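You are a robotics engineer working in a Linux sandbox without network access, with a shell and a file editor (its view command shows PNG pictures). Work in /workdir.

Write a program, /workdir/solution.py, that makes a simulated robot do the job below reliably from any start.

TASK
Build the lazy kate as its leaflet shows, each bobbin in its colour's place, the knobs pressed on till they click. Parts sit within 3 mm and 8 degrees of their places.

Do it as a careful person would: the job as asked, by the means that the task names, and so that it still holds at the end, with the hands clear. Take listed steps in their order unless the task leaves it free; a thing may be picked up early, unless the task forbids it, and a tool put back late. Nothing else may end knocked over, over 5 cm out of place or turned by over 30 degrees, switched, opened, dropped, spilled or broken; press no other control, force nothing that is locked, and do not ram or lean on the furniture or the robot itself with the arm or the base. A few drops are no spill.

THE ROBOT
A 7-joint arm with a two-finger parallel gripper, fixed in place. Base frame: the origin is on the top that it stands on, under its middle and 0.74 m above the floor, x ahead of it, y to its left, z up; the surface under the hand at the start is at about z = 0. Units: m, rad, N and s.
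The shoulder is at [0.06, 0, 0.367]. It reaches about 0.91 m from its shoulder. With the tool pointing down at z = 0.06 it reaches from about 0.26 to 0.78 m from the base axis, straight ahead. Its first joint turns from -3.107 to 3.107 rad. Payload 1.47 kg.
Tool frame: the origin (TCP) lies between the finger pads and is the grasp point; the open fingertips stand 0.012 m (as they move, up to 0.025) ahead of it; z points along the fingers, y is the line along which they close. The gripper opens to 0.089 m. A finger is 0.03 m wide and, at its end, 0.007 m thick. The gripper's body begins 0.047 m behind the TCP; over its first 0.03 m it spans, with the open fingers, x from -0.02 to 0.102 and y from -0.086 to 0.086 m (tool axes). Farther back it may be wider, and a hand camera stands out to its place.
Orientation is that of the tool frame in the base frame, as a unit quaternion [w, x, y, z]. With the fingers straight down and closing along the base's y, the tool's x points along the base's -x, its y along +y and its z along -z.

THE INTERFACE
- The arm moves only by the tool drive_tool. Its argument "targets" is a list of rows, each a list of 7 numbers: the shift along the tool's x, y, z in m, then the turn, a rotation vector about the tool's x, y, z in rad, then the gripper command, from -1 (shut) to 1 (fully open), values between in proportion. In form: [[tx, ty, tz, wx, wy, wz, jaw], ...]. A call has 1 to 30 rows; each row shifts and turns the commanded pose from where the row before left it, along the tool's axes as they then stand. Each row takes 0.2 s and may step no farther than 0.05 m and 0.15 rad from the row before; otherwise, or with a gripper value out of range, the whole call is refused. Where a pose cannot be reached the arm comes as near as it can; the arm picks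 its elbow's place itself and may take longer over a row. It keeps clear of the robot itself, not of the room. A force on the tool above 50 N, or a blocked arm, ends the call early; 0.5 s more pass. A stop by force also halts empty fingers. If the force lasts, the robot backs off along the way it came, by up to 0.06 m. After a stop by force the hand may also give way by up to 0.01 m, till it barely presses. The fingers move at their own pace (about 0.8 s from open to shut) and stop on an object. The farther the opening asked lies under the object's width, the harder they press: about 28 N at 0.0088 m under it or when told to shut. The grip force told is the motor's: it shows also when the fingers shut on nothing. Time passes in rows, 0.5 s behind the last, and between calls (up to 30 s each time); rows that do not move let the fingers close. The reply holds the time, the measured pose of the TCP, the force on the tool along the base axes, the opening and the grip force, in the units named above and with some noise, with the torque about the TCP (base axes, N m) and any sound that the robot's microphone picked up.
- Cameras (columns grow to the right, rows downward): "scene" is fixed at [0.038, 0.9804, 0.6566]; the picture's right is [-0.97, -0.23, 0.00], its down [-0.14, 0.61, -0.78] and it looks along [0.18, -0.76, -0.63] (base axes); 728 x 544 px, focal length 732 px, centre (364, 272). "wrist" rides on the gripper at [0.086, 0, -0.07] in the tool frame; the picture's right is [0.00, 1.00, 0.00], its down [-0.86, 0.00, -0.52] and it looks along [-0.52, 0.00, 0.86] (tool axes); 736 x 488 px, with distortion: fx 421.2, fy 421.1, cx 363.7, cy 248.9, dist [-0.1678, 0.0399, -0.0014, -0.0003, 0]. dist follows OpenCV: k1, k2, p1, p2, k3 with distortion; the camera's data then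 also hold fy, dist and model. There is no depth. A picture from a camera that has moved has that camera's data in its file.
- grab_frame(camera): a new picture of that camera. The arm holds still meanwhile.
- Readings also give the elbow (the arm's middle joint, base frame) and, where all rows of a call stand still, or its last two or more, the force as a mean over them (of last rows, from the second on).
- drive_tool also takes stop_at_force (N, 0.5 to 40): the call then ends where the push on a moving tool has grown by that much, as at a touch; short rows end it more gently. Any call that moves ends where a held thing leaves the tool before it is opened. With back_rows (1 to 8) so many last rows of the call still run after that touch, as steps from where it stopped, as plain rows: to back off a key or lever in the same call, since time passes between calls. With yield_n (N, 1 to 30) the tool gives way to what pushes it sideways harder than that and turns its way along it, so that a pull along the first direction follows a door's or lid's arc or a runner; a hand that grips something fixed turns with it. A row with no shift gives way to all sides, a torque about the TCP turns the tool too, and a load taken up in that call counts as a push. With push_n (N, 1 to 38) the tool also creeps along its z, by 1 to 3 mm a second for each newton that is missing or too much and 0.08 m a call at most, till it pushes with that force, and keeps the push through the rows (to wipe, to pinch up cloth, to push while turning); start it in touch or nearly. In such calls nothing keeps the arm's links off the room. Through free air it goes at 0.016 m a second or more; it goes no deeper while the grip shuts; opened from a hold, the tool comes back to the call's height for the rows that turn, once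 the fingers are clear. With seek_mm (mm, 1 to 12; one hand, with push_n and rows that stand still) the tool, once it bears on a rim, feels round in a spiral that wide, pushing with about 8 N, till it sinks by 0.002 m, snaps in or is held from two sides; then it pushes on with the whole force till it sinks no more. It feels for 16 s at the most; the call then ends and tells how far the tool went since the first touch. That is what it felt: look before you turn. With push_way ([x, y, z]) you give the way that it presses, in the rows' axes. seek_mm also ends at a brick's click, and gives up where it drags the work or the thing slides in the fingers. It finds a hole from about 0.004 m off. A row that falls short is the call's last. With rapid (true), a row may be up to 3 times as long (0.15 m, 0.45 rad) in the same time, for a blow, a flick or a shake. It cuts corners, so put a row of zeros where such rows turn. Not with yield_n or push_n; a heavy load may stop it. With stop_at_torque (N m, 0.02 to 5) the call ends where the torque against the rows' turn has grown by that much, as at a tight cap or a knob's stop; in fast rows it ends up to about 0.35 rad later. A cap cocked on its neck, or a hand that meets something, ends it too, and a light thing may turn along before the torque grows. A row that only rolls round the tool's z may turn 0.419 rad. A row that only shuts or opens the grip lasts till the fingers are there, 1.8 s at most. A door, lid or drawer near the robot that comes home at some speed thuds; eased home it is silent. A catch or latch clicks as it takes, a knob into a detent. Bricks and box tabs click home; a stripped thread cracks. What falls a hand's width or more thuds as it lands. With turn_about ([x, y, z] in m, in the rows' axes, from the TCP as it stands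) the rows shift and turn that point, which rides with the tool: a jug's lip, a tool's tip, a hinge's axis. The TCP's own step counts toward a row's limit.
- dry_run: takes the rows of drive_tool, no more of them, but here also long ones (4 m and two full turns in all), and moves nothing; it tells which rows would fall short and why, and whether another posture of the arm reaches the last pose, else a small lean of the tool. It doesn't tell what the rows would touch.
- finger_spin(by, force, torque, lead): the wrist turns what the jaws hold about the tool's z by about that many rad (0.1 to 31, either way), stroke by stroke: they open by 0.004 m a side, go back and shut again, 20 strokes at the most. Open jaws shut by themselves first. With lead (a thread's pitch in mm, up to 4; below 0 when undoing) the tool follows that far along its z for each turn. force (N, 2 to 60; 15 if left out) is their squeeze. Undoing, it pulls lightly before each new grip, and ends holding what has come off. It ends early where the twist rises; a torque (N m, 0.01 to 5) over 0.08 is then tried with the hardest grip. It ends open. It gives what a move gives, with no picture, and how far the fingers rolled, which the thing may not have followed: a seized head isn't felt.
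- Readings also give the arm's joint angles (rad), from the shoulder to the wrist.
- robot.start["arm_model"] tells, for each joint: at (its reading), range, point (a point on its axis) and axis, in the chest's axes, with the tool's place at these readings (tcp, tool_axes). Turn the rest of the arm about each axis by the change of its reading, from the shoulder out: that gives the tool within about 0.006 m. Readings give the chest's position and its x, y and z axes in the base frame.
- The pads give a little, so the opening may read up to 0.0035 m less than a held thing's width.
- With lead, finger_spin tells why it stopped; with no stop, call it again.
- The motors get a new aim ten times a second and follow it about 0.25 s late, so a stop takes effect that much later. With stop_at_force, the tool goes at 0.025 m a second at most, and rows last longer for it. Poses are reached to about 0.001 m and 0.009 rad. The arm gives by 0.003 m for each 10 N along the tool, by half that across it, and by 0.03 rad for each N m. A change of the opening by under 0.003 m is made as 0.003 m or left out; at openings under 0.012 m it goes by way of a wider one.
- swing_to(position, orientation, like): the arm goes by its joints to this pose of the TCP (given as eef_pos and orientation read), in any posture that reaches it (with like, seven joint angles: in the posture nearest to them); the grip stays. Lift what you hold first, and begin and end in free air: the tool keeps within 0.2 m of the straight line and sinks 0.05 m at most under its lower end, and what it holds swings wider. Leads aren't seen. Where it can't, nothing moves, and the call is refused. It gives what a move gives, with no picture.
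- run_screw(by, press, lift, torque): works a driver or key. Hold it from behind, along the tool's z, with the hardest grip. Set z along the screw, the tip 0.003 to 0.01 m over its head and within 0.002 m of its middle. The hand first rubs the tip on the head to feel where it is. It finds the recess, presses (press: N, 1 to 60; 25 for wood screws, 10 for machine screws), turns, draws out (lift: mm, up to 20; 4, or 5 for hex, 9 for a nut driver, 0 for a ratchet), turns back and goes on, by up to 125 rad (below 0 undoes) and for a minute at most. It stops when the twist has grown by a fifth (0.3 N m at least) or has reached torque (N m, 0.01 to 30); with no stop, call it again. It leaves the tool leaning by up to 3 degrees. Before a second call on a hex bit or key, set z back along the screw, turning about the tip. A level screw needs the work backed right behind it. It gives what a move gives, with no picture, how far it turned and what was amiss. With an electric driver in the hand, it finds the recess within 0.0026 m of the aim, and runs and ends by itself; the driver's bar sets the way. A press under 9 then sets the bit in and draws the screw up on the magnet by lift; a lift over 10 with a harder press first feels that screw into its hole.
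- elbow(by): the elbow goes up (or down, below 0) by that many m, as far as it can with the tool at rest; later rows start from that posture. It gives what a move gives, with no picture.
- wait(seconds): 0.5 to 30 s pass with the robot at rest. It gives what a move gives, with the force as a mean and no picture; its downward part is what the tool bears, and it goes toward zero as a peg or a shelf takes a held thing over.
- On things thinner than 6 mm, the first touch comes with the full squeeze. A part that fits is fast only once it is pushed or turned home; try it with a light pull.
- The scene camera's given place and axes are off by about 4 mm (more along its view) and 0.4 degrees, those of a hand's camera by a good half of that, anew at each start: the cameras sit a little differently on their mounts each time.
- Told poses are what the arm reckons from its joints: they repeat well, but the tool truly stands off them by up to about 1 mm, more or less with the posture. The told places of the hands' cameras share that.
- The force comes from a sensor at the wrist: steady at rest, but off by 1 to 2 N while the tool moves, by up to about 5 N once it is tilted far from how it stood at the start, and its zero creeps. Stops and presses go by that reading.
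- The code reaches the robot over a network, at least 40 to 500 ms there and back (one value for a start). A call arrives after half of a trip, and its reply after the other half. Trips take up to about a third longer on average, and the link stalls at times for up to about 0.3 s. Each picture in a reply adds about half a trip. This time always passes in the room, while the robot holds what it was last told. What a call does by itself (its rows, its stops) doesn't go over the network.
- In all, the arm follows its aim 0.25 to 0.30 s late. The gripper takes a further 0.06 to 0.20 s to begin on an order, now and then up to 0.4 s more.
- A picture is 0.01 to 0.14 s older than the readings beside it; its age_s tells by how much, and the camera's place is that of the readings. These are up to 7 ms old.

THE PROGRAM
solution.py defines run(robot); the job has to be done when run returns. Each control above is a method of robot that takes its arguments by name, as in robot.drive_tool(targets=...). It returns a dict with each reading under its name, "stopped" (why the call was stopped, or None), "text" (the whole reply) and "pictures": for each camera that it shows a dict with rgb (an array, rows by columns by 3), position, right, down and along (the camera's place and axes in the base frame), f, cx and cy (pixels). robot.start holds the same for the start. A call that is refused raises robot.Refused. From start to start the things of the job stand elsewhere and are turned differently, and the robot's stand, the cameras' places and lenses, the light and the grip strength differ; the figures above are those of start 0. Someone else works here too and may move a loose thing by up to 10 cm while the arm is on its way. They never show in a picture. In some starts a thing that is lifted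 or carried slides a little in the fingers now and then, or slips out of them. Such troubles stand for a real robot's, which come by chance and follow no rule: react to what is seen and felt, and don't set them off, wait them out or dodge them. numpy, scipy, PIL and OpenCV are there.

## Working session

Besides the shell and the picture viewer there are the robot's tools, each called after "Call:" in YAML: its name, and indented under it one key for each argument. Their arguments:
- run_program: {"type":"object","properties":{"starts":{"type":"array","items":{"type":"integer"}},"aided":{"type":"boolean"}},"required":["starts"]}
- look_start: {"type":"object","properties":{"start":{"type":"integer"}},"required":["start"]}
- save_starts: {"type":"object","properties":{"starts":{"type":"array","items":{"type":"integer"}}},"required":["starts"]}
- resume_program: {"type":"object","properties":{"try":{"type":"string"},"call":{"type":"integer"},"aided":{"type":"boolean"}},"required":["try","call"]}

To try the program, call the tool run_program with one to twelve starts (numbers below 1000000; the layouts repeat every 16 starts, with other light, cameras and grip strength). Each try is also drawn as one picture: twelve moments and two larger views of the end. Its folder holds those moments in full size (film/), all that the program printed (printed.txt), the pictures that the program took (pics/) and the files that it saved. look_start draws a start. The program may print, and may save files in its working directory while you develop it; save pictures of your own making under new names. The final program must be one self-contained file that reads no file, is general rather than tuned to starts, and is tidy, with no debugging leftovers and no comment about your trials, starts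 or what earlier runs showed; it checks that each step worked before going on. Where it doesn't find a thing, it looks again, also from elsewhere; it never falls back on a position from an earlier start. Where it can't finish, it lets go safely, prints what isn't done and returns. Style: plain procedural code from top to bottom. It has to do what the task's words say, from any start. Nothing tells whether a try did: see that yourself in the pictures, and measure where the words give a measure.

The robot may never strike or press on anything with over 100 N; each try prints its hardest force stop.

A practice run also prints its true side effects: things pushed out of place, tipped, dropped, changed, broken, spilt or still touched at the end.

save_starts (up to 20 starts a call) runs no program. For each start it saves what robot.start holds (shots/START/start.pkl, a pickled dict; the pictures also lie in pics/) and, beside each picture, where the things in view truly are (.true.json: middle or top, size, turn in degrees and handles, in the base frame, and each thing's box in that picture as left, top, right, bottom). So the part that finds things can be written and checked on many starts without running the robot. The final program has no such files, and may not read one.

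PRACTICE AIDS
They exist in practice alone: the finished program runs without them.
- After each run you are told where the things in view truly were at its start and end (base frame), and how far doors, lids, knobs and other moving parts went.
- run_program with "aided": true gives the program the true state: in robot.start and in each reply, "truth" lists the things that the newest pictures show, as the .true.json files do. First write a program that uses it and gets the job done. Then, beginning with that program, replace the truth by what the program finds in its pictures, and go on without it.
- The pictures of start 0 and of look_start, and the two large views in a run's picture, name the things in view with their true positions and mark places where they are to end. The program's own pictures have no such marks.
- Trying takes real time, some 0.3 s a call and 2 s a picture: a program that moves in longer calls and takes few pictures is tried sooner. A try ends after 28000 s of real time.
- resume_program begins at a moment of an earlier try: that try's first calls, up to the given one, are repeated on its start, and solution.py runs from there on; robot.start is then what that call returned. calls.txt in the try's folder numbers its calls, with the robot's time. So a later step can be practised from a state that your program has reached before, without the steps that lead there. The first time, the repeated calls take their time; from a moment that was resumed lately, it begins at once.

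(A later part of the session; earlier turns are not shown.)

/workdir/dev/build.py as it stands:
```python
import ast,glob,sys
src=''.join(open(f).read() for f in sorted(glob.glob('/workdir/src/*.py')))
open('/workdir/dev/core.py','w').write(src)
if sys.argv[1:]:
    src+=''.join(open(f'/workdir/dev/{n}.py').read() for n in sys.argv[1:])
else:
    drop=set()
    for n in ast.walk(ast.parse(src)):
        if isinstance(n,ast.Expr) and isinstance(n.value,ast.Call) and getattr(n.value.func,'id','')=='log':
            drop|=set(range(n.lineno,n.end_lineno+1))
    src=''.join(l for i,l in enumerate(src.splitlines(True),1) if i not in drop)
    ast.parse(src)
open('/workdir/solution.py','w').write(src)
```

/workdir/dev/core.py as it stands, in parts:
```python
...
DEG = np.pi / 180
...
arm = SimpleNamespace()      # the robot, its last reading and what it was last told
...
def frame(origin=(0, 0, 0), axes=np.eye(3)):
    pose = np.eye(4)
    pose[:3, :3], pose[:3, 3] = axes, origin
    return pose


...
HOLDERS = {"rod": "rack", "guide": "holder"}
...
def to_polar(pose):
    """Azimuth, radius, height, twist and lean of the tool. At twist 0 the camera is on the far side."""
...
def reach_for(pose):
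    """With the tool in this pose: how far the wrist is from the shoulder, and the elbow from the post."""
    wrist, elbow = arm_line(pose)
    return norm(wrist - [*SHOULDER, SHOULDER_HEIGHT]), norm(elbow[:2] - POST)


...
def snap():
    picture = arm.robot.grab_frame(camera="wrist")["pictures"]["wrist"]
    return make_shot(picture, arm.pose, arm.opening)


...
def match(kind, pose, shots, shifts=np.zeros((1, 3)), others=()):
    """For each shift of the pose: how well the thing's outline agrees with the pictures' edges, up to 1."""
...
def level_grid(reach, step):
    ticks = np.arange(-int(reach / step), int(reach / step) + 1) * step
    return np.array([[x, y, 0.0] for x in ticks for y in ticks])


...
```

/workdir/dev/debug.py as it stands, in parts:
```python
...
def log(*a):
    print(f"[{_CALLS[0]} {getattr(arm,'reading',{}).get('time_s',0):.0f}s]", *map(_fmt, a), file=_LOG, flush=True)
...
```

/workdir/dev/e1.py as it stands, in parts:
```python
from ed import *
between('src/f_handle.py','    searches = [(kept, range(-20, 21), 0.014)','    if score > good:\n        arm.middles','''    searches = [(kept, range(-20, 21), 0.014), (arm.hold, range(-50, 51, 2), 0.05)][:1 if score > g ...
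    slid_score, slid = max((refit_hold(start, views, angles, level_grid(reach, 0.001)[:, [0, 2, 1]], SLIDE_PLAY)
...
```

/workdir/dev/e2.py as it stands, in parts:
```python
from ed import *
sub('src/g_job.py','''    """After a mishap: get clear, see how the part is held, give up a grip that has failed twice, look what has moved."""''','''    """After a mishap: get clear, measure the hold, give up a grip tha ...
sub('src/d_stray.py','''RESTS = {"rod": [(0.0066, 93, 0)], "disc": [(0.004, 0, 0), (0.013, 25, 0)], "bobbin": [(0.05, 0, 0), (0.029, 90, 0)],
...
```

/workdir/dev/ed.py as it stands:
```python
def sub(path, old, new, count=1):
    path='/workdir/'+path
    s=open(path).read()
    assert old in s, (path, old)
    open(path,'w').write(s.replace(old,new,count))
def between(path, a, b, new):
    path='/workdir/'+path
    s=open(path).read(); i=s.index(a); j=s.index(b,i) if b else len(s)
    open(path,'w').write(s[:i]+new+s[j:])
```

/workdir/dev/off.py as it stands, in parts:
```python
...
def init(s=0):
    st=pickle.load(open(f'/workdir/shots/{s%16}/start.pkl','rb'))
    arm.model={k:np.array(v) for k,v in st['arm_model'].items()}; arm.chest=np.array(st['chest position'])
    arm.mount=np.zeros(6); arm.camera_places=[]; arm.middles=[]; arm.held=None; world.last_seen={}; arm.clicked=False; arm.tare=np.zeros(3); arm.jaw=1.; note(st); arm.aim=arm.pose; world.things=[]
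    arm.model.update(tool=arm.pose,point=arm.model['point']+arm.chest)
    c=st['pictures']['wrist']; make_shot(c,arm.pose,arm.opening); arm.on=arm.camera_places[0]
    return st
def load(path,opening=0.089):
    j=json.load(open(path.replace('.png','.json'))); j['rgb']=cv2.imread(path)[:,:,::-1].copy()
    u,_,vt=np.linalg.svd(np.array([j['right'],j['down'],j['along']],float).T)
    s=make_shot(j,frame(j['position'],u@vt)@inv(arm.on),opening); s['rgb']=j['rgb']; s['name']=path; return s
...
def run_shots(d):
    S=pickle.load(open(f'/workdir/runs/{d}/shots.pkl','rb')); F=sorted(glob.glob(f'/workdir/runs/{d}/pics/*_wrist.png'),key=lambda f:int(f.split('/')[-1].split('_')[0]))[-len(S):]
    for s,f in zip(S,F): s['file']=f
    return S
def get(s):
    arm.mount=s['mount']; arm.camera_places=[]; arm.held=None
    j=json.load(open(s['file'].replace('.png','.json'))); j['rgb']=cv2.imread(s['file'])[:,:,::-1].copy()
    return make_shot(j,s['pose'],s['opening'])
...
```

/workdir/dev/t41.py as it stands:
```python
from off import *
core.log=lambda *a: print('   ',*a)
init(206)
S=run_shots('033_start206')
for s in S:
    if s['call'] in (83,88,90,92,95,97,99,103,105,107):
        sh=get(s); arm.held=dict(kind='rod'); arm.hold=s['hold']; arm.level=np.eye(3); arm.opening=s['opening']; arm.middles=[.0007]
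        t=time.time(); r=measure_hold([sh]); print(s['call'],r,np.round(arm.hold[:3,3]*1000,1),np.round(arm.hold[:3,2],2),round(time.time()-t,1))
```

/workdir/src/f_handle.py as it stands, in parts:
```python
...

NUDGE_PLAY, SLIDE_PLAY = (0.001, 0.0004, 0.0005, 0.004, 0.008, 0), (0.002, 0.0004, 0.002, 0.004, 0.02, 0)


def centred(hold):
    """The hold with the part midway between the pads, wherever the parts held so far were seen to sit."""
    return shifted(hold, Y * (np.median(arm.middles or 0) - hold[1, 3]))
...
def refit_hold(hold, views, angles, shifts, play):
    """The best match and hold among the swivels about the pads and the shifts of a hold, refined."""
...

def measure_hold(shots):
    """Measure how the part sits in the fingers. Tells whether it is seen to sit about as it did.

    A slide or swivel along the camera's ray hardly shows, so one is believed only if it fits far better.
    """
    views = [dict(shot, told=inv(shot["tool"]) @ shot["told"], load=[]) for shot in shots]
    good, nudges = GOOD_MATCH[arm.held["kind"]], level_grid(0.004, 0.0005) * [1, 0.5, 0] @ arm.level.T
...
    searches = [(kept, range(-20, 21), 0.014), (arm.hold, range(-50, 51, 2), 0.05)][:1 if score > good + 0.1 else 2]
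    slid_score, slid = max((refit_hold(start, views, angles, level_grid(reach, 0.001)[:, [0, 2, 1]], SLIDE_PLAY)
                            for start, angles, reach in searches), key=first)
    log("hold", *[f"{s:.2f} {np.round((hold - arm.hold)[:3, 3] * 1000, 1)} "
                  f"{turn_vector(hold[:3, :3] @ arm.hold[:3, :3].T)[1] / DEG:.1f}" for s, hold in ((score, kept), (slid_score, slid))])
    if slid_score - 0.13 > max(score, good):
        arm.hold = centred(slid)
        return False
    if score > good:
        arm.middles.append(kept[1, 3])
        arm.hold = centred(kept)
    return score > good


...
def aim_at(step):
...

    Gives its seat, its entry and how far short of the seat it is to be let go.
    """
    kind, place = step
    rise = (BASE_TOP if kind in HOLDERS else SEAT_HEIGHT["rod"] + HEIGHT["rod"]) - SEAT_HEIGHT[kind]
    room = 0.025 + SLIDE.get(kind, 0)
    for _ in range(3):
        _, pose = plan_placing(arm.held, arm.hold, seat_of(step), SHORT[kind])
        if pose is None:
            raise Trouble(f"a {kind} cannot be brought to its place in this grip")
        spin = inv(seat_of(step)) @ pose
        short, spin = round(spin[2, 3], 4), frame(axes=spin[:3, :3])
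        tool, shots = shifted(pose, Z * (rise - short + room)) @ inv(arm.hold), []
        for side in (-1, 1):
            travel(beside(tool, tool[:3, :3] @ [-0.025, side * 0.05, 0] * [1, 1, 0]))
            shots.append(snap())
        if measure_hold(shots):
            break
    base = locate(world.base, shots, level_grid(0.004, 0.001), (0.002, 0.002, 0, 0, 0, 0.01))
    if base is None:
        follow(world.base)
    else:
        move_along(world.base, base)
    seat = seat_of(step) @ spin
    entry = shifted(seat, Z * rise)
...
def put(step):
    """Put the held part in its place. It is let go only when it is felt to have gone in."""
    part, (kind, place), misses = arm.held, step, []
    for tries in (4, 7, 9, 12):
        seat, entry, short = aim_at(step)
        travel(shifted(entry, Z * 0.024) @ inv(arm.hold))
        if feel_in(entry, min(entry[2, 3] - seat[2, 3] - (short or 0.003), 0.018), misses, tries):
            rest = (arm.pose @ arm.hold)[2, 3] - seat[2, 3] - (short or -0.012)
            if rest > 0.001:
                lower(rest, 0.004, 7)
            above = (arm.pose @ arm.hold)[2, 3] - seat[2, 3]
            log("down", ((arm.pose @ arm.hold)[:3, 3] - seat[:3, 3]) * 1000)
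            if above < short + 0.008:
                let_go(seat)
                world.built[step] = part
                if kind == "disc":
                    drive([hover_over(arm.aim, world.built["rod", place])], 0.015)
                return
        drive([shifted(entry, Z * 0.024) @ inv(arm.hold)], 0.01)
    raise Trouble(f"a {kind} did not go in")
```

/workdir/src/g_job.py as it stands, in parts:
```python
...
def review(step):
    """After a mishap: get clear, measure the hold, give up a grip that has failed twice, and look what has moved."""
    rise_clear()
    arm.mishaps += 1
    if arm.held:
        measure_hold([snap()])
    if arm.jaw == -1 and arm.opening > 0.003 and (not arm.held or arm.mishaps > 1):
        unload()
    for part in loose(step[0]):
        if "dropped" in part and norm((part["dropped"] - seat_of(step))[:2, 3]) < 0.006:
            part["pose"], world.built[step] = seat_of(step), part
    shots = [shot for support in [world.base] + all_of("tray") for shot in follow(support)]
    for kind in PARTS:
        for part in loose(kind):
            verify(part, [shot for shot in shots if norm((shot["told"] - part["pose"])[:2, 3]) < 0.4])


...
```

```bash
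cd /workdir/dev; python3 - <<'E'
from ed import *
between('src/f_handle.py','    searches = [(kept','    log("hold"','''    searches = SLIDE_SEARCHES[:1 if score > good + 0.1 and not thorough else None]
    slid_score, slid = max((refit_hold(kept, views, angles, level_grid(reach, 0.001)[:, [0, 2, 1]], SLIDE_PLAY)
                            for angles, reach in searches), key=first)
''')
sub('src/f_handle.py','def measure_hold(shots):','def measure_hold(shots, thorough=False):')
sub('src/f_handle.py','''0.004, 0.02, 0)

''','''0.004, 0.02, 0)
# The swivels about the pads, in degrees, and the slides among which a part that has moved in the fingers is sought.
SLIDE_SEARCHES = [(range(-20, 21), 0.014), (range(-6, 7), 0.05), (range(-50, 51, 2), 0.05)]

''')
sub('src/f_handle.py','''    for _ in range(3):
        _, pose = plan_placing''','''    for again in (False, True, True):
        _, pose = plan_placing''')
sub('src/f_handle.py','if measure_hold(shots):','if measure_hold(shots, again):')
sub('src/g_job.py','measure_hold([snap()])','measure_hold([snap()], True)')
sub('src/f_handle.py','''            if above < short + 0.008:
''','''            if (-0.009 if kind in HOLDERS else -np.inf) < above < short + 0.008:
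''')
E
python3 build.py debug; cat > t46.py <<'E'
from off import *
import re
from multiprocessing import Pool
core.log=lambda *a: None
def job(a):
    d,c0,true=a
    init(int(d[9:])); S=[s for s in run_shots(d) if s['call']>c0 and s['held']][:2]
    shots=[get(s) for s in S]; out=f'{d} {c0} true {true}'
    for sh in (shots,shots[:1]):
        arm.held=dict(kind='rod'); arm.hold=S[0]['hold']; arm.opening=S[0]['opening']; arm.middles=[]
        arm.level=np.eye(3); t=time.time(); r=measure_hold(sh); out+=f' | {r} {np.round(arm.hold[:3,3]*1000,1)} {time.time()-t:.0f}s'
    return out
jobs=[]
for d in sorted(glob.glob('/workdir/runs/034_*')):
    for l in open(d+'/log.txt'):
        m=re.match(r'\[(\d+) \d+s\] SLIDER ([\d.]+) true hold (.*)',l)
        if m and float(m[2])>0: jobs.append((d.split('/')[-1],int(m[1]),m[3]))
with Pool(2) as p:
    for r in p.imap(job,jobs): print(r,flush=True)
E
OMP_NUM_THREADS=1 OPENBLAS_NUM_THREADS=1 python3 t46.py;  python3 t41.py | grep -v hold
```

```text
034_start200 63 true [-0.16, 0.0, 168.0] | False [  3.1   0.  167.7] 7s | False [  3.4   0.  167.3] 4s
034_start200 93 true [0.76, -0.44, 149.4] | False [  1.7   0.  148.8] 7s | False [  1.6   0.  148.7] 4s
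034_start200 121 true [-0.42, -0.49, 161.7] | False [  0.7   0.  162.5] 7s | False [  1.3   0.  159.9] 4s
034_start201 64 true [0.1, 0.0, 167.3] | False [  1.9   0.  167.9] 7s | False [  1.   0. 167.] 4s
034_start201 98 true [0.37, 0.88, 149.1] | False [ -1.5   0.  150.7] 7s | False [ -0.9   0.  149.3] 3s
034_start201 127 true [-0.14, 0.97, 161.7] | False [ -1.5   0.  161.9] 7s | False [ -3.    0.  168.5] 3s
034_start203 63 true [0.05, 0.0, 166.7] | False [  1.5   0.  164.9] 7s | False [  0.5   0.  168.9] 4s
034_start203 92 true [-0.38, 0.9, 149.8] | False [  0.5   0.  149.2] 7s | False [  1.1   0.  147.3] 4s
034_start203 119 true [-0.1, 0.83, 161.9] | False [  0.9   0.  160.4] 7s | False [  0.8   0.  160.5] 3s
034_start204 60 true [1.22, 0.0, 166.49] | False [  0.6   0.  165.9] 7s | False [ -1.4   0.  172. ] 4s
034_start204 129 true [0.2, 0.97, 150.3] | False [  0.4   0.  148.1] 7s | False [ -0.3   0.  150.1] 4s
034_start204 158 true [-0.87, 1.06, 161.4] | False [ -0.4   0.  158.9] 7s | False [ -0.3   0.  158.7] 4s
034_start206 60 true [-0.11, 0.0, 166.8] | False [-1.000e-01  0.000e+00  1.656e+02] 7s | False [  1.5   0.  158.9] 4s
034_start206 92 true [0.4, 0.86, 150.7] | False [ -0.9   0.  149.9] 7s | False [ -0.3   0.  147.5] 4s
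034_start206 121 true [1.21, 0.85, 161.4] | False [  1.2   0.  162.9] 7s | False [  1.3   0.  162.7] 4s
034_start208 60 true [0.28, 0.0, 166.5] | False [  2.3   0.  159.8] 7s | False [  0.8   0.  165.2] 4s
034_start208 119 true [-0.27, 0.05, 161.1] | False [ -1.    0.  162.6] 6s | False [-1.000e-01  0.000e+00  1.639e+02] 4s
83 False [  0.    0.7 126. ] [-0.  0. -1.] 3.6
88 False [  8.7   0.7 160.2] [-0.01 -0.   -1.  ] 3.3
90 False [  7.4   0.7 162.3] [-0.04  0.   -1.  ] 3.3
92 False [  5.5   0.7 163.8] [-0.04 -0.   -1.  ] 3.7
95 False [  4.1   0.7 170.3] [-0.08 -0.   -1.  ] 3.4
97 False [  6.2   0.7 163.7] [-0.04  0.   -1.  ] 3.7
99 False [  9.    0.7 165.9] [-0.07  0.   -1.  ] 4.2
103 False [  0.2   0.7 163.5] [ 0.01  0.   -1.  ] 3.5
105 False [  3.5   0.7 157.9] [ 0.  0. -1.] 3.6
107 False [ -1.2   0.7 164.8] [ 0.01  0.   -1.  ] 3.8
```

```bash
cd /workdir; grep -E "^\[12[5-9]" runs/034_start203/log.txt | cut -c1-420; grep -h "!" runs/034_*/log.txt | grep -v heard | cut -c1-200; cd dev; python3 - <<'E'
from off import *
init(203)
for s in run_shots('034_start203'):
    if 118<s['call']<160 and s['held']: print(s['call'],np.round(s['pose'][:3,3],3),np.round(to_polar(s['pose'])[[0,3]]/DEG),np.round(reach_for(s['pose']),3))
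E
```

```text
[126 298s] hold 0.28 [2.2 0.6 0. ] -0.0 0.78 [-0.2  1.2 35.4] 0.1
[127 298s]   ! drive_tool {'out of reach, approached as far as the arm can': "row 1 (row 1: the arm would meet the robot's body; short by 0.032 m and 0.0 rad)"}
[127 305s] TROUBLE the arm did not get to where it was sent
[128 305s]   ! drive_tool {'out of reach, approached as far as the arm can': "row 1 (row 1: the arm would meet the robot's body; short by 0.009 m and 0.0 rad)"}
[127 298s]   ! drive_tool {'out of reach, approached as far as the arm can': "row 1 (row 1: the arm would meet the robot's body; short by 0.032 m and 0.0 rad)"}
[128 305s]   ! drive_tool {'out of reach, approached as far as the arm can': "row 1 (row 1: the arm would meet the robot's body; short by 0.009 m and 0.0 rad)"}
[89 230s]   ! drive_tool {'stopped in row 6': 'the held thing left the tool; the commanded pose is now the measured one'}
123 [ 0.265 -0.124  0.23 ] [-31.  12.] [0.195 0.088]
126 [ 0.198 -0.197  0.229] [-55. -12.] [0.197 0.081]
132 [ 0.289 -0.328  0.38 ] [-55.   0.] [0.415 0.206]
134 [ 0.3   -0.15   0.268] [-32.  59.] [0.255 0.117]
136 [ 0.352 -0.116  0.269] [-22.   0.] [0.28  0.158]
138 [ 0.337 -0.055  0.268] [-11. -59.] [0.254 0.149]
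141 [0.59  0.132 0.268] [14. -9.] [0.492 0.323]
143 [0.594 0.123 0.269] [13.  0.] [0.494 0.326]
145 [0.516 0.062 0.269] [  8. 125.] [0.412 0.273]
148 [ 0.024 -0.32   0.268] [-96.  61.] [0.287 0.192]
150 [ 0.077 -0.353  0.268] [-87.   0.] [0.315 0.202]
152 [ 0.127 -0.316  0.268] [-78. -61.] [0.287 0.172]
155 [ 0.237 -0.124  0.265] [-35. -22.] [0.202 0.049]
158 [ 0.215 -0.222  0.265] [-55. -42.] [0.244 0.102]
```

```bash
cd /workdir/dev; python3 - <<'E'
from off import *
for d in sorted(glob.glob('/workdir/runs/031_*'))+sorted(glob.glob('/workdir/runs/026_*')):
    n=int(d.split('start')[1]); init(n); R=[]
    for f in glob.glob(d+'/pics/*_wrist.json'):
        j=json.load(open(f)); u,_,vt=np.linalg.svd(np.array([j['right'],j['down'],j['along']],float).T)
        p=frame(j['position'],u@vt)@inv(arm.on); R.append((round(reach_for(p)[1],3),round(p[2,3],2)))
    print(n,n%16,[(float(a),float(b)) for a,b in sorted(R)[:5]])
E
```

```text
208 0 [(0.11, 0.33), (0.118, 0.27), (0.118, 0.27), (0.118, 0.27), (0.118, 0.27)]
209 1 [(0.13, 0.22), (0.132, 0.28), (0.138, 0.18), (0.141, 0.22), (0.164, 0.45)]
210 2 [(0.057, 0.28), (0.072, 0.28), (0.08, 0.28), (0.086, 0.22), (0.087, 0.22)]
211 3 [(0.115, 0.27), (0.133, 0.27), (0.141, 0.27), (0.159, 0.45), (0.17, 0.33)]
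212 4 [(0.07, 0.28), (0.086, 0.22), (0.087, 0.28), (0.109, 0.28), (0.114, 0.18)]
213 5 [(0.088, 0.28), (0.09, 0.22), (0.111, 0.22), (0.111, 0.31), (0.134, 0.23)]
214 6 [(0.078, 0.28), (0.099, 0.22), (0.101, 0.22), (0.127, 0.18), (0.13, 0.28)]
215 7 [(0.135, 0.27), (0.135, 0.27), (0.142, 0.27), (0.142, 0.27), (0.144, 0.18)]
217 9 [(0.118, 0.34), (0.119, 0.27), (0.127, 0.35), (0.142, 0.28), (0.144, 0.27)]
220 12 [(0.141, 0.27), (0.142, 0.27), (0.158, 0.34), (0.163, 0.45), (0.175, 0.45)]
221 13 [(0.118, 0.27), (0.129, 0.27), (0.14, 0.27), (0.151, 0.35), (0.165, 0.45)]
222 14 [(0.066, 0.28), (0.099, 0.22), (0.12, 0.28), (0.126, 0.18), (0.127, 0.28)]
200 8 [(0.141, 0.22), (0.145, 0.22), (0.145, 0.28), (0.15, 0.18), (0.162, 0.33)]
201 9 [(0.116, 0.34), (0.117, 0.27), (0.118, 0.27), (0.127, 0.35), (0.134, 0.28)]
202 10 [(0.066, 0.28), (0.079, 0.23), (0.089, 0.22), (0.111, 0.18), (0.119, 0.34)]
203 11 [(0.063, 0.28), (0.08, 0.28), (0.082, 0.28), (0.094, 0.21), (0.104, 0.21)]
204 12 [(0.147, 0.27), (0.147, 0.27), (0.162, 0.45), (0.164, 0.34), (0.177, 0.45)]
205 13 [(0.112, 0.34), (0.115, 0.27), (0.116, 0.27), (0.117, 0.27), (0.125, 0.27)]
206 14 [(0.113, 0.16), (0.113, 0.16), (0.114, 0.16), (0.114, 0.16), (0.114, 0.16)]
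207 15 [(0.046, 0.28), (0.072, 0.22), (0.079, 0.18), (0.112, 0.21), (0.112, 0.21)]
```

```bash
cd /workdir; cp -r src /tmp/src_v9; cat > dev/x_mix.py <<'E'


# starts with the slider get no forced drop
E
python3 dev/build.py debug slipper x_rods; python3 -c "import ast;ast.parse(open('solution.py').read())"
```

```text
(no output)
```

Call:
run_program:
  starts: [202,211,206,207]
  aided: true

```text
start 202: the program ran to its end; ended at 529 s after 227 calls; force stops 0; side effects: none; picture: runs/035_start202/film.png
truly, at the start (base frame, m): kate base middle [0.283, 0.014, 0.017], turned -93.0 degrees; bobbin rod middle [0.382, -0.22, 0.087], turned -90.0 degrees; leather brake disc middle [0.302, -0.218, 0.01], turned -90.0 degrees; plying bobbin middle [0.36, 0.268, 0.056], turned 135.0 degrees; bobbin rod middle [0.382, -0.29, 0.087], turned -90.0 degrees; leather brake disc middle [0.302, -0.29, 0.01], turned -90.0 degrees; plying bobbin middle [0.306, 0.379, 0.056], turned 68.0 degrees; bobbin rod middle [0.382, -0.36, 0.087], turned -90.0 degrees; leather brake disc middle [0.302, -0.362, 0.01], turned -90.0 degrees; plying bobbin middle [0.24, 0.252, 0.056], turned 112.0 degrees; yarn guide middle [0.378, 0.388, 0.068], turned -93.0 degrees; rod knob middle [0.238, -0.249, 0.019], turned -90.0 degrees; rod knob middle [0.255, -0.292, 0.019], turned -93.0 degrees; rod knob middle [0.203, -0.388, 0.019], turned 88.0 degrees; lazy kate leaflet middle [0.547, 0.01, 0.133], turned -90.0 degrees; lazy kate tray middle [0.302, -0.29, 0.016], turned -90.0 degrees
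truly, at the end (base frame, m): kate base middle [0.283, 0.014, 0.017], turned -93.0 degrees; bobbin rod middle [0.301, 0.012, 0.089], turned -63.0 degrees; leather brake disc middle [0.302, -0.218, 0.01], turned -90.0 degrees; plying bobbin middle [0.36, 0.268, 0.056], turned 135.0 degrees; bobbin rod middle [0.295, -0.082, 0.089], turned -92.0 degrees; leather brake disc middle [0.302, -0.29, 0.01], turned -90.0 degrees; plying bobbin middle [0.306, 0.379, 0.056], turned 68.0 degrees; bobbin rod middle [0.307, 0.107, 0.089], turned -18.0 degrees; plying bobbin middle [0.24, 0.252, 0.056], turned 112.0 degrees; yarn guide middle [0.378, 0.388, 0.068], turned -93.0 degrees; rod knob middle [0.238, -0.249, 0.019], turned -90.0 degrees; rod knob middle [0.255, -0.292, 0.019], turned -93.0 degrees; lazy kate leaflet middle [0.547, 0.01, 0.133], turned -90.0 degrees; lazy kate tray middle [0.302, -0.29, 0.016], turned -90.0 degrees
Trouble: a rod slipped out of the fingers.
RODS DONE

start 211: the program ran to its end; ended at 498 s after 220 calls; force stops 0; side effects: none; picture: runs/035_start211/film.png
truly, at the start (base frame, m): kate base middle [0.277, 0.2, 0.017], turned -91.0 degrees; bobbin rod middle [0.376, -0.06, 0.087], turned -103.0 degrees; leather brake disc middle [0.299, -0.04, 0.01], turned -103.0 degrees; plying bobbin middle [0.36, 0.453, 0.056], turned -75.0 degrees; bobbin rod middle [0.36, -0.128, 0.087], turned -103.0 degrees; leather brake disc middle [0.181, -0.145, 0.01], turned -180.0 degrees; plying bobbin middle [0.259, 0.602, 0.056], turned 49.0 degrees; bobbin rod middle [0.343, -0.196, 0.087], turned -103.0 degrees; leather brake disc middle [0.258, -0.157, 0.01], turned -134.0 degrees; plying bobbin middle [0.259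, 0.483, 0.056], turned -31.0 degrees; yarn guide middle [0.365, 0.586, 0.068], turned -88.0 degrees; rod knob middle [0.235, -0.067, 0.019], turned 103.0 degrees; rod knob middle [0.189, -0.221, 0.013], turned 100.0 degrees; rod knob middle [0.182, -0.088, 0.019], turned 100.0 degrees; lazy kate leaflet middle [0.547, 0.21, 0.133], turned -90.0 degrees; lazy kate tray middle [0.292, 0.522, 0.015], turned -88.0 degrees
truly, at the end (base frame, m): kate base middle [0.277, 0.2, 0.017], turned -91.0 degrees; bobbin rod middle [0.297, 0.294, 0.089], turned -45.0 degrees; leather brake disc middle [0.299, -0.04, 0.01], turned -103.0 degrees; plying bobbin middle [0.36, 0.453, 0.056], turned -75.0 degrees; bobbin rod middle [0.293, 0.105, 0.089], turned 63.0 degrees; leather brake disc middle [0.181, -0.145, 0.01], turned -180.0 degrees; plying bobbin middle [0.259, 0.602, 0.056], turned 49.0 degrees; bobbin rod middle [0.295, 0.199, 0.089], turned -31.0 degrees; leather brake disc middle [0.258, -0.157, 0.01], turned -134.0 degrees; plying bobbin middle [0.259, 0.483, 0.056], turned -31.0 degrees; yarn guide middle [0.365, 0.586, 0.068], turned -88.0 degrees; rod knob middle [0.235, -0.066, 0.019], turned 103.0 degrees; rod knob middle [0.189, -0.221, 0.013], turned 100.0 degrees; rod knob middle [0.182, -0.088, 0.019], turned 100.0 degrees; lazy kate leaflet middle [0.547, 0.21, 0.133], turned -90.0 degrees; lazy kate tray middle [0.282, -0.11, 0.016], turned -103.0 degrees
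Trouble: a rod slipped out of the fingers.
RODS DONE

start 206: the program ran to its end; ended at 515 s after 205 calls; force stops 0; side effects: none; picture: runs/035_start206/film.png
truly, at the start (base frame, m): kate base middle [0.337, -0.047, 0.017], turned -125.0 degrees; bobbin rod middle [0.245, -0.292, 0.087], turned -135.0 degrees; leather brake disc middle [0.19, -0.234, 0.01], turned -135.0 degrees; plying bobbin middle [0.603, 0.142, 0.056], turned 16.0 degrees; bobbin rod middle [0.196, -0.342, 0.087], turned -135.0 degrees; leather brake disc middle [0.149, -0.295, 0.01], turned 64.0 degrees; plying bobbin middle [0.561, 0.283, 0.056], turned 160.0 degrees; bobbin rod middle [0.147, -0.391, 0.087], turned -135.0 degrees; leather brake disc middle [0.089, -0.336, 0.01], turned -135.0 degrees; plying bobbin middle [0.505, 0.199, 0.056], turned 126.0 degrees; yarn guide middle [0.675, 0.171, 0.068], turned -131.0 degrees; rod knob middle [0.132, -0.186, 0.019], turned -135.0 degrees; rod knob middle [0.003, -0.214, 0.013], turned -17.0 degrees; rod knob middle [0.073, -0.268, 0.019], turned 105.0 degrees; lazy kate tray middle [0.578, 0.174, 0.015], turned -131.0 degrees
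truly, at the end (base frame, m): kate base middle [0.337, -0.047, 0.017], turned -125.0 degrees; bobbin rod middle [0.406, 0.02, 0.089], turned -65.0 degrees; leather brake disc middle [0.19, -0.234, 0.01], turned -135.0 degrees; plying bobbin middle [0.603, 0.142, 0.056], turned 16.0 degrees; bobbin rod middle [0.297, -0.135, 0.089], turned -19.0 degrees; leather brake disc middle [0.149, -0.295, 0.01], turned 64.0 degrees; plying bobbin middle [0.561, 0.283, 0.056], turned 160.0 degrees; bobbin rod middle [0.351, -0.057, 0.089], turned -62.0 degrees; leather brake disc middle [0.088, -0.336, 0.01], turned -135.0 degrees; plying bobbin middle [0.505, 0.199, 0.056], turned 126.0 degrees; yarn guide middle [0.675, 0.171, 0.068], turned -131.0 degrees; rod knob middle [0.132, -0.186, 0.019], turned -135.0 degrees; rod knob middle [0.003, -0.214, 0.013], turned -17.0 degrees; rod knob middle [0.073, -0.268, 0.019], turned 105.0 degrees; lazy kate leaflet middle [0.545, -0.239, 0.133], turned -134.0 degrees; lazy kate tray middle [0.139, -0.285, 0.016], turned -135.0 degrees
Trouble: a rod slipped out of the fingers.
RODS DONE

start 207: the program ran to its end; ended at 426 s after 180 calls; force stops 0; side effects: none; picture: runs/035_start207/film.png
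truly, at the start (base frame, m): kate base middle [0.267, -0.001, 0.017], turned -94.0 degrees; bobbin rod middle [0.354, -0.222, 0.087], turned -90.0 degrees; leather brake disc middle [0.274, -0.22, 0.01], turned -90.0 degrees; plying bobbin middle [0.378, 0.32, 0.056], turned 80.0 degrees; bobbin rod middle [0.353, -0.292, 0.087], turned -90.0 degrees; leather brake disc middle [0.273, -0.292, 0.01], turned -90.0 degrees; plying bobbin middle [0.263, 0.397, 0.056], turned -161.0 degrees; bobbin rod middle [0.353, -0.362, 0.087], turned -90.0 degrees; leather brake disc middle [0.273, -0.364, 0.01], turned -90.0 degrees; plying bobbin middle [0.234, 0.26, 0.056], turned 100.0 degrees; yarn guide middle [0.352, 0.396, 0.068], turned -86.0 degrees; rod knob middle [0.199, -0.226, 0.019], turned -90.0 degrees; rod knob middle [0.214, -0.378, 0.019], turned 110.0 degrees; rod knob middle [0.189, -0.341, 0.019], turned 126.0 degrees; lazy kate leaflet middle [0.55, 0.014, 0.133], turned -91.0 degrees; lazy kate tray middle [0.282, 0.328, 0.015], turned -86.0 degrees
truly, at the end (base frame, m): kate base middle [0.267, -0.001, 0.017], turned -94.0 degrees; bobbin rod middle [0.278, -0.097, 0.089], turned -65.0 degrees; leather brake disc middle [0.274, -0.22, 0.01], turned -90.0 degrees; plying bobbin middle [0.378, 0.32, 0.056], turned 80.0 degrees; bobbin rod middle [0.291, 0.093, 0.089], turned -19.0 degrees; leather brake disc middle [0.273, -0.292, 0.01], turned -90.0 degrees; plying bobbin middle [0.263, 0.397, 0.056], turned -161.0 degrees; bobbin rod middle [0.284, -0.002, 0.089], turned -49.0 degrees; leather brake disc middle [0.273, -0.364, 0.01], turned -90.0 degrees; plying bobbin middle [0.234, 0.26, 0.056], turned 100.0 degrees; yarn guide middle [0.352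, 0.396, 0.068], turned -86.0 degrees; rod knob middle [0.199, -0.226, 0.019], turned -90.0 degrees; rod knob middle [0.214, -0.378, 0.019], turned 110.0 degrees; rod knob middle [0.189, -0.341, 0.019], turned 126.0 degrees; lazy kate tray middle [0.273, -0.292, 0.016], turned -90.0 degrees; lazy kate leaflet middle [0.55, 0.014, 0.133], turned -91.0 degrees
Trouble: a rod slipped out of the fingers.
RODS DONE
```

```bash
cd /workdir; for s in 202 211 206 207; do echo $s probes $(grep -c "probe" runs/035_start$s/log.txt) $(grep -E "stray" runs/035_start$s/log.txt | cut -c1-90); done; python3 dev/build.py; python3 dev/lint.py; awk 'length>120' solution.py; wc -l solution.py; cp solution.py /tmp/solution_036.py; diff /tmp/solution_031.py solution.py | grep '^>' | cut -c1-124 | head -90
```

```text
202 probes 8 [101 271s] stray rod 0.39 [416.15, -198.28, 12.6] [0.51/86 0.50/86 0.46/93 0.46/93 0.32/92
211 probes 3 [110 276s] stray rod 0.62 [447.46, -4.0, 6.6] [0.75/93 0.74/93 0.74/93 0.71/93 0.71/93 0.6
206 probes 9 [144 373s] stray rod 0.45 [295.47, -206.36, 38.48] [0.56/74 0.55/74 0.37/100 0.32/106 0.32
207 probes 3 [149 342s] stray rod 0.62 [377.83, -76.37, 6.6] [0.76/93 0.76/93 0.76/93 0.72/93 0.72/93 0
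unused top: ['run']
arm never read set() never set set()
world never read set() never set set()
1731 solution.py
>                 block(both(SHEET_HALF), (0.1, 0.195), (0, 0.17), ""),          # its props and the room under it
>                 block(both(SHEET_HALF), (0.135, 0.15), (0, 0.23), "")],
> SUPPORTS = {"tray": (TRAY_HALF, TRAY_FLOOR), "base": ((0.15, 0.065), BASE_TOP), "rack": ((0.09, 0.016), 0.032)}
> SLIDE = {"rod": 0.045, "guide": 0.03}     # how far a long part may slide down in the fingers and still be held
>     """The height of what a small thing would rest on at these places: the table, a tray, the rack or the base."""
>             is_end_on = abs(viewpoint[2] - z) < 0.07 * np.hypot(x, y)
>             rim = outward[outward @ viewpoint > 0] if is_end_on else outward
>             points.append(rim * hx + Z * z)
>             ways.append(np.cross(Z, rim))
>     """Points on the hand and on what it holds, even if that has slid down in the fingers, in the tool's frame."""
>     slides = {0, SLIDE.get(arm.held["kind"], 0)} if arm.held else ()
>     load = [skin(posed(SHAPES[arm.held["kind"]], arm.hold @ frame(-Z * slide))) for slide in slides]
> RESTS = {"rod": [(0.0066, 93, 0), (0.077, 0, 0)], "disc": [(0.004, 0, 0), (0.013, 25, 0)],
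>          "bobbin": [(0.05, 0, 0), (0.029, 90, 0)], "knob": [(0.0125, 0, 0), (0.012, 90, 0), (0.011, 180, 0)],
> STRAY_MATCH = {"bobbin": 0.42, "disc": 0.5, "knob": 0.5, "rod": 0.42, "guide": 0.52}
> def likelihood(kind, pose, shots):
>     """A part's match; for a long part, less what it matches a length further on, as it does on any straight edge."""
>     shifts = np.outer((0, -1, 1), pose[:3, 2] * HEIGHT[kind])
>     here, *beyond = match(kind, pose, shots, shifts, blocking(dict(pose=pose)))
>     return here - max(np.mean(beyond), 0) * (kind in HOLDERS)
> 
> 
>                     found.append((likelihood(kind, pose, shots) - handicap, pose))
>     rests = [rest for rest in RESTS[kind] if abs(rest[1] - pitch) < 5 and (pitch or kind != "rod")]
>     yaws = (180, -125, 125, 0) if pitch or kind == "guide" else (180,)
>     for (rank, place), rest, yaw in product(enumerate(open_places(part)), rests, yaws):
>         if np.ptp(ground(points)) == 0 and clearance(points + Z * 0.008, solids) > 0.007:
> NUDGE_PLAY, SLIDE_PLAY = (0.001, 0.0004, 0.0005, 0.004, 0.008, 0), (0.002, 0.0004, 0.002, 0.004, 0.02, 0)
> # The swivels about the pads, in degrees, and the slides among which a part that has moved in the fingers is sought.
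> SLIDE_SEARCHES = [(range(-20, 21), 0.014), (range(-6, 7), 0.05), (range(-50, 51, 2), 0.05)]
> 
> 
> def pinched(hold, shifts):
>     """Those shifts of a hold that leave the part's axis between the pads."""
>     axis = carry(hold, np.outer(np.linspace(0, HEIGHT[arm.held["kind"]], 40), Z)) - Z * (fingertip(arm.opening) - 0.02)
>     beyond = np.abs(axis + shifts[:, None])[..., [0, 2]] - (0.015, 0.02)
>     return shifts[beyond.max(2).min(1) < 0.003]
> 
> 
> def refit_hold(hold, views, angles, shifts, play):
>     """The best match and hold among the swivels about the pads and the shifts of a hold, refined."""
>     kind, pads, found = arm.held["kind"], frame(Z * (fingertip(arm.opening) - 0.012), arm.level), [(-1, hold)]
>     for angle in angles:
>         tried = swivelled(hold, pads[:3, 3], Y * angle * DEG)
>         slides = pinched(tried, shifts)
>         if len(slides):
>             scores = match(kind, tried, views, slides) - 2 * norm(slides, axis=1) - abs(angle) / 300
>             found.append((scores.max(), shifted(tried, slides[scores.argmax()])))
>     hold = fit(kind, max(found, key=first)[1], views, play, pads, reaches=(3, 2, 2))
>     return match(kind, hold, views)[0], hold
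> 
> 
> def measure_hold(shots, thorough=False):
>     """Measure how the part sits in the fingers. Tells whether it is seen to sit about as it did.
> 
>     A slide or swivel along the camera's ray hardly shows, so one is believed only if it fits far better.
>     """
>     good, nudges = GOOD_MATCH[arm.held["kind"]], level_grid(0.004, 0.0005) * [1, 0.5, 0] @ arm.level.T
>     score, kept = refit_hold(arm.hold, views, [0], nudges, NUDGE_PLAY)
>     searches = SLIDE_SEARCHES[:1 if score > good + 0.1 and not thorough else None]
>     slid_score, slid = max((refit_hold(kept, views, angles, level_grid(reach, 0.001)[:, [0, 2, 1]], SLIDE_PLAY)
>                             for angles, reach in searches), key=first)
>     if slid_score - 0.13 > max(score, good):
>         arm.hold = centred(slid)
>         return False
>     if score > good:
>         arm.middles.append(kept[1, 3])
>         arm.hold = centred(kept)
>     return score > good
>             measure_hold([snap()])
>     """Bring the held part over its place and measure both, once more if it has moved in the fingers.
> 
>     Gives its seat, its entry and how far short of the seat it is to be let go.
>     """
>     room = 0.025 + SLIDE.get(kind, 0)
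>     for again in (False, True, True):
>         _, pose = plan_placing(arm.held, arm.hold, seat_of(step), SHORT[kind])
>         if pose is None:
>             raise Trouble(f"a {kind} cannot be brought to its place in this grip")
>         spin = inv(seat_of(step)) @ pose
>         short, spin = round(spin[2, 3], 4), frame(axes=spin[:3, :3])
>         tool, shots = shifted(pose, Z * (rise - short + room)) @ inv(arm.hold), []
>         for side in (-1, 1):
>             travel(beside(tool, tool[:3, :3] @ [-0.025, side * 0.05, 0] * [1, 1, 0]))
>             shots.append(snap())
>         if measure_hold(shots, again):
>             break
>             if (-0.009 if kind in HOLDERS else -np.inf) < above < short + 0.008:
>     """After a mishap: get clear, measure the hold, give up a grip that has failed twice, and look what has moved."""
>     if arm.held:
```

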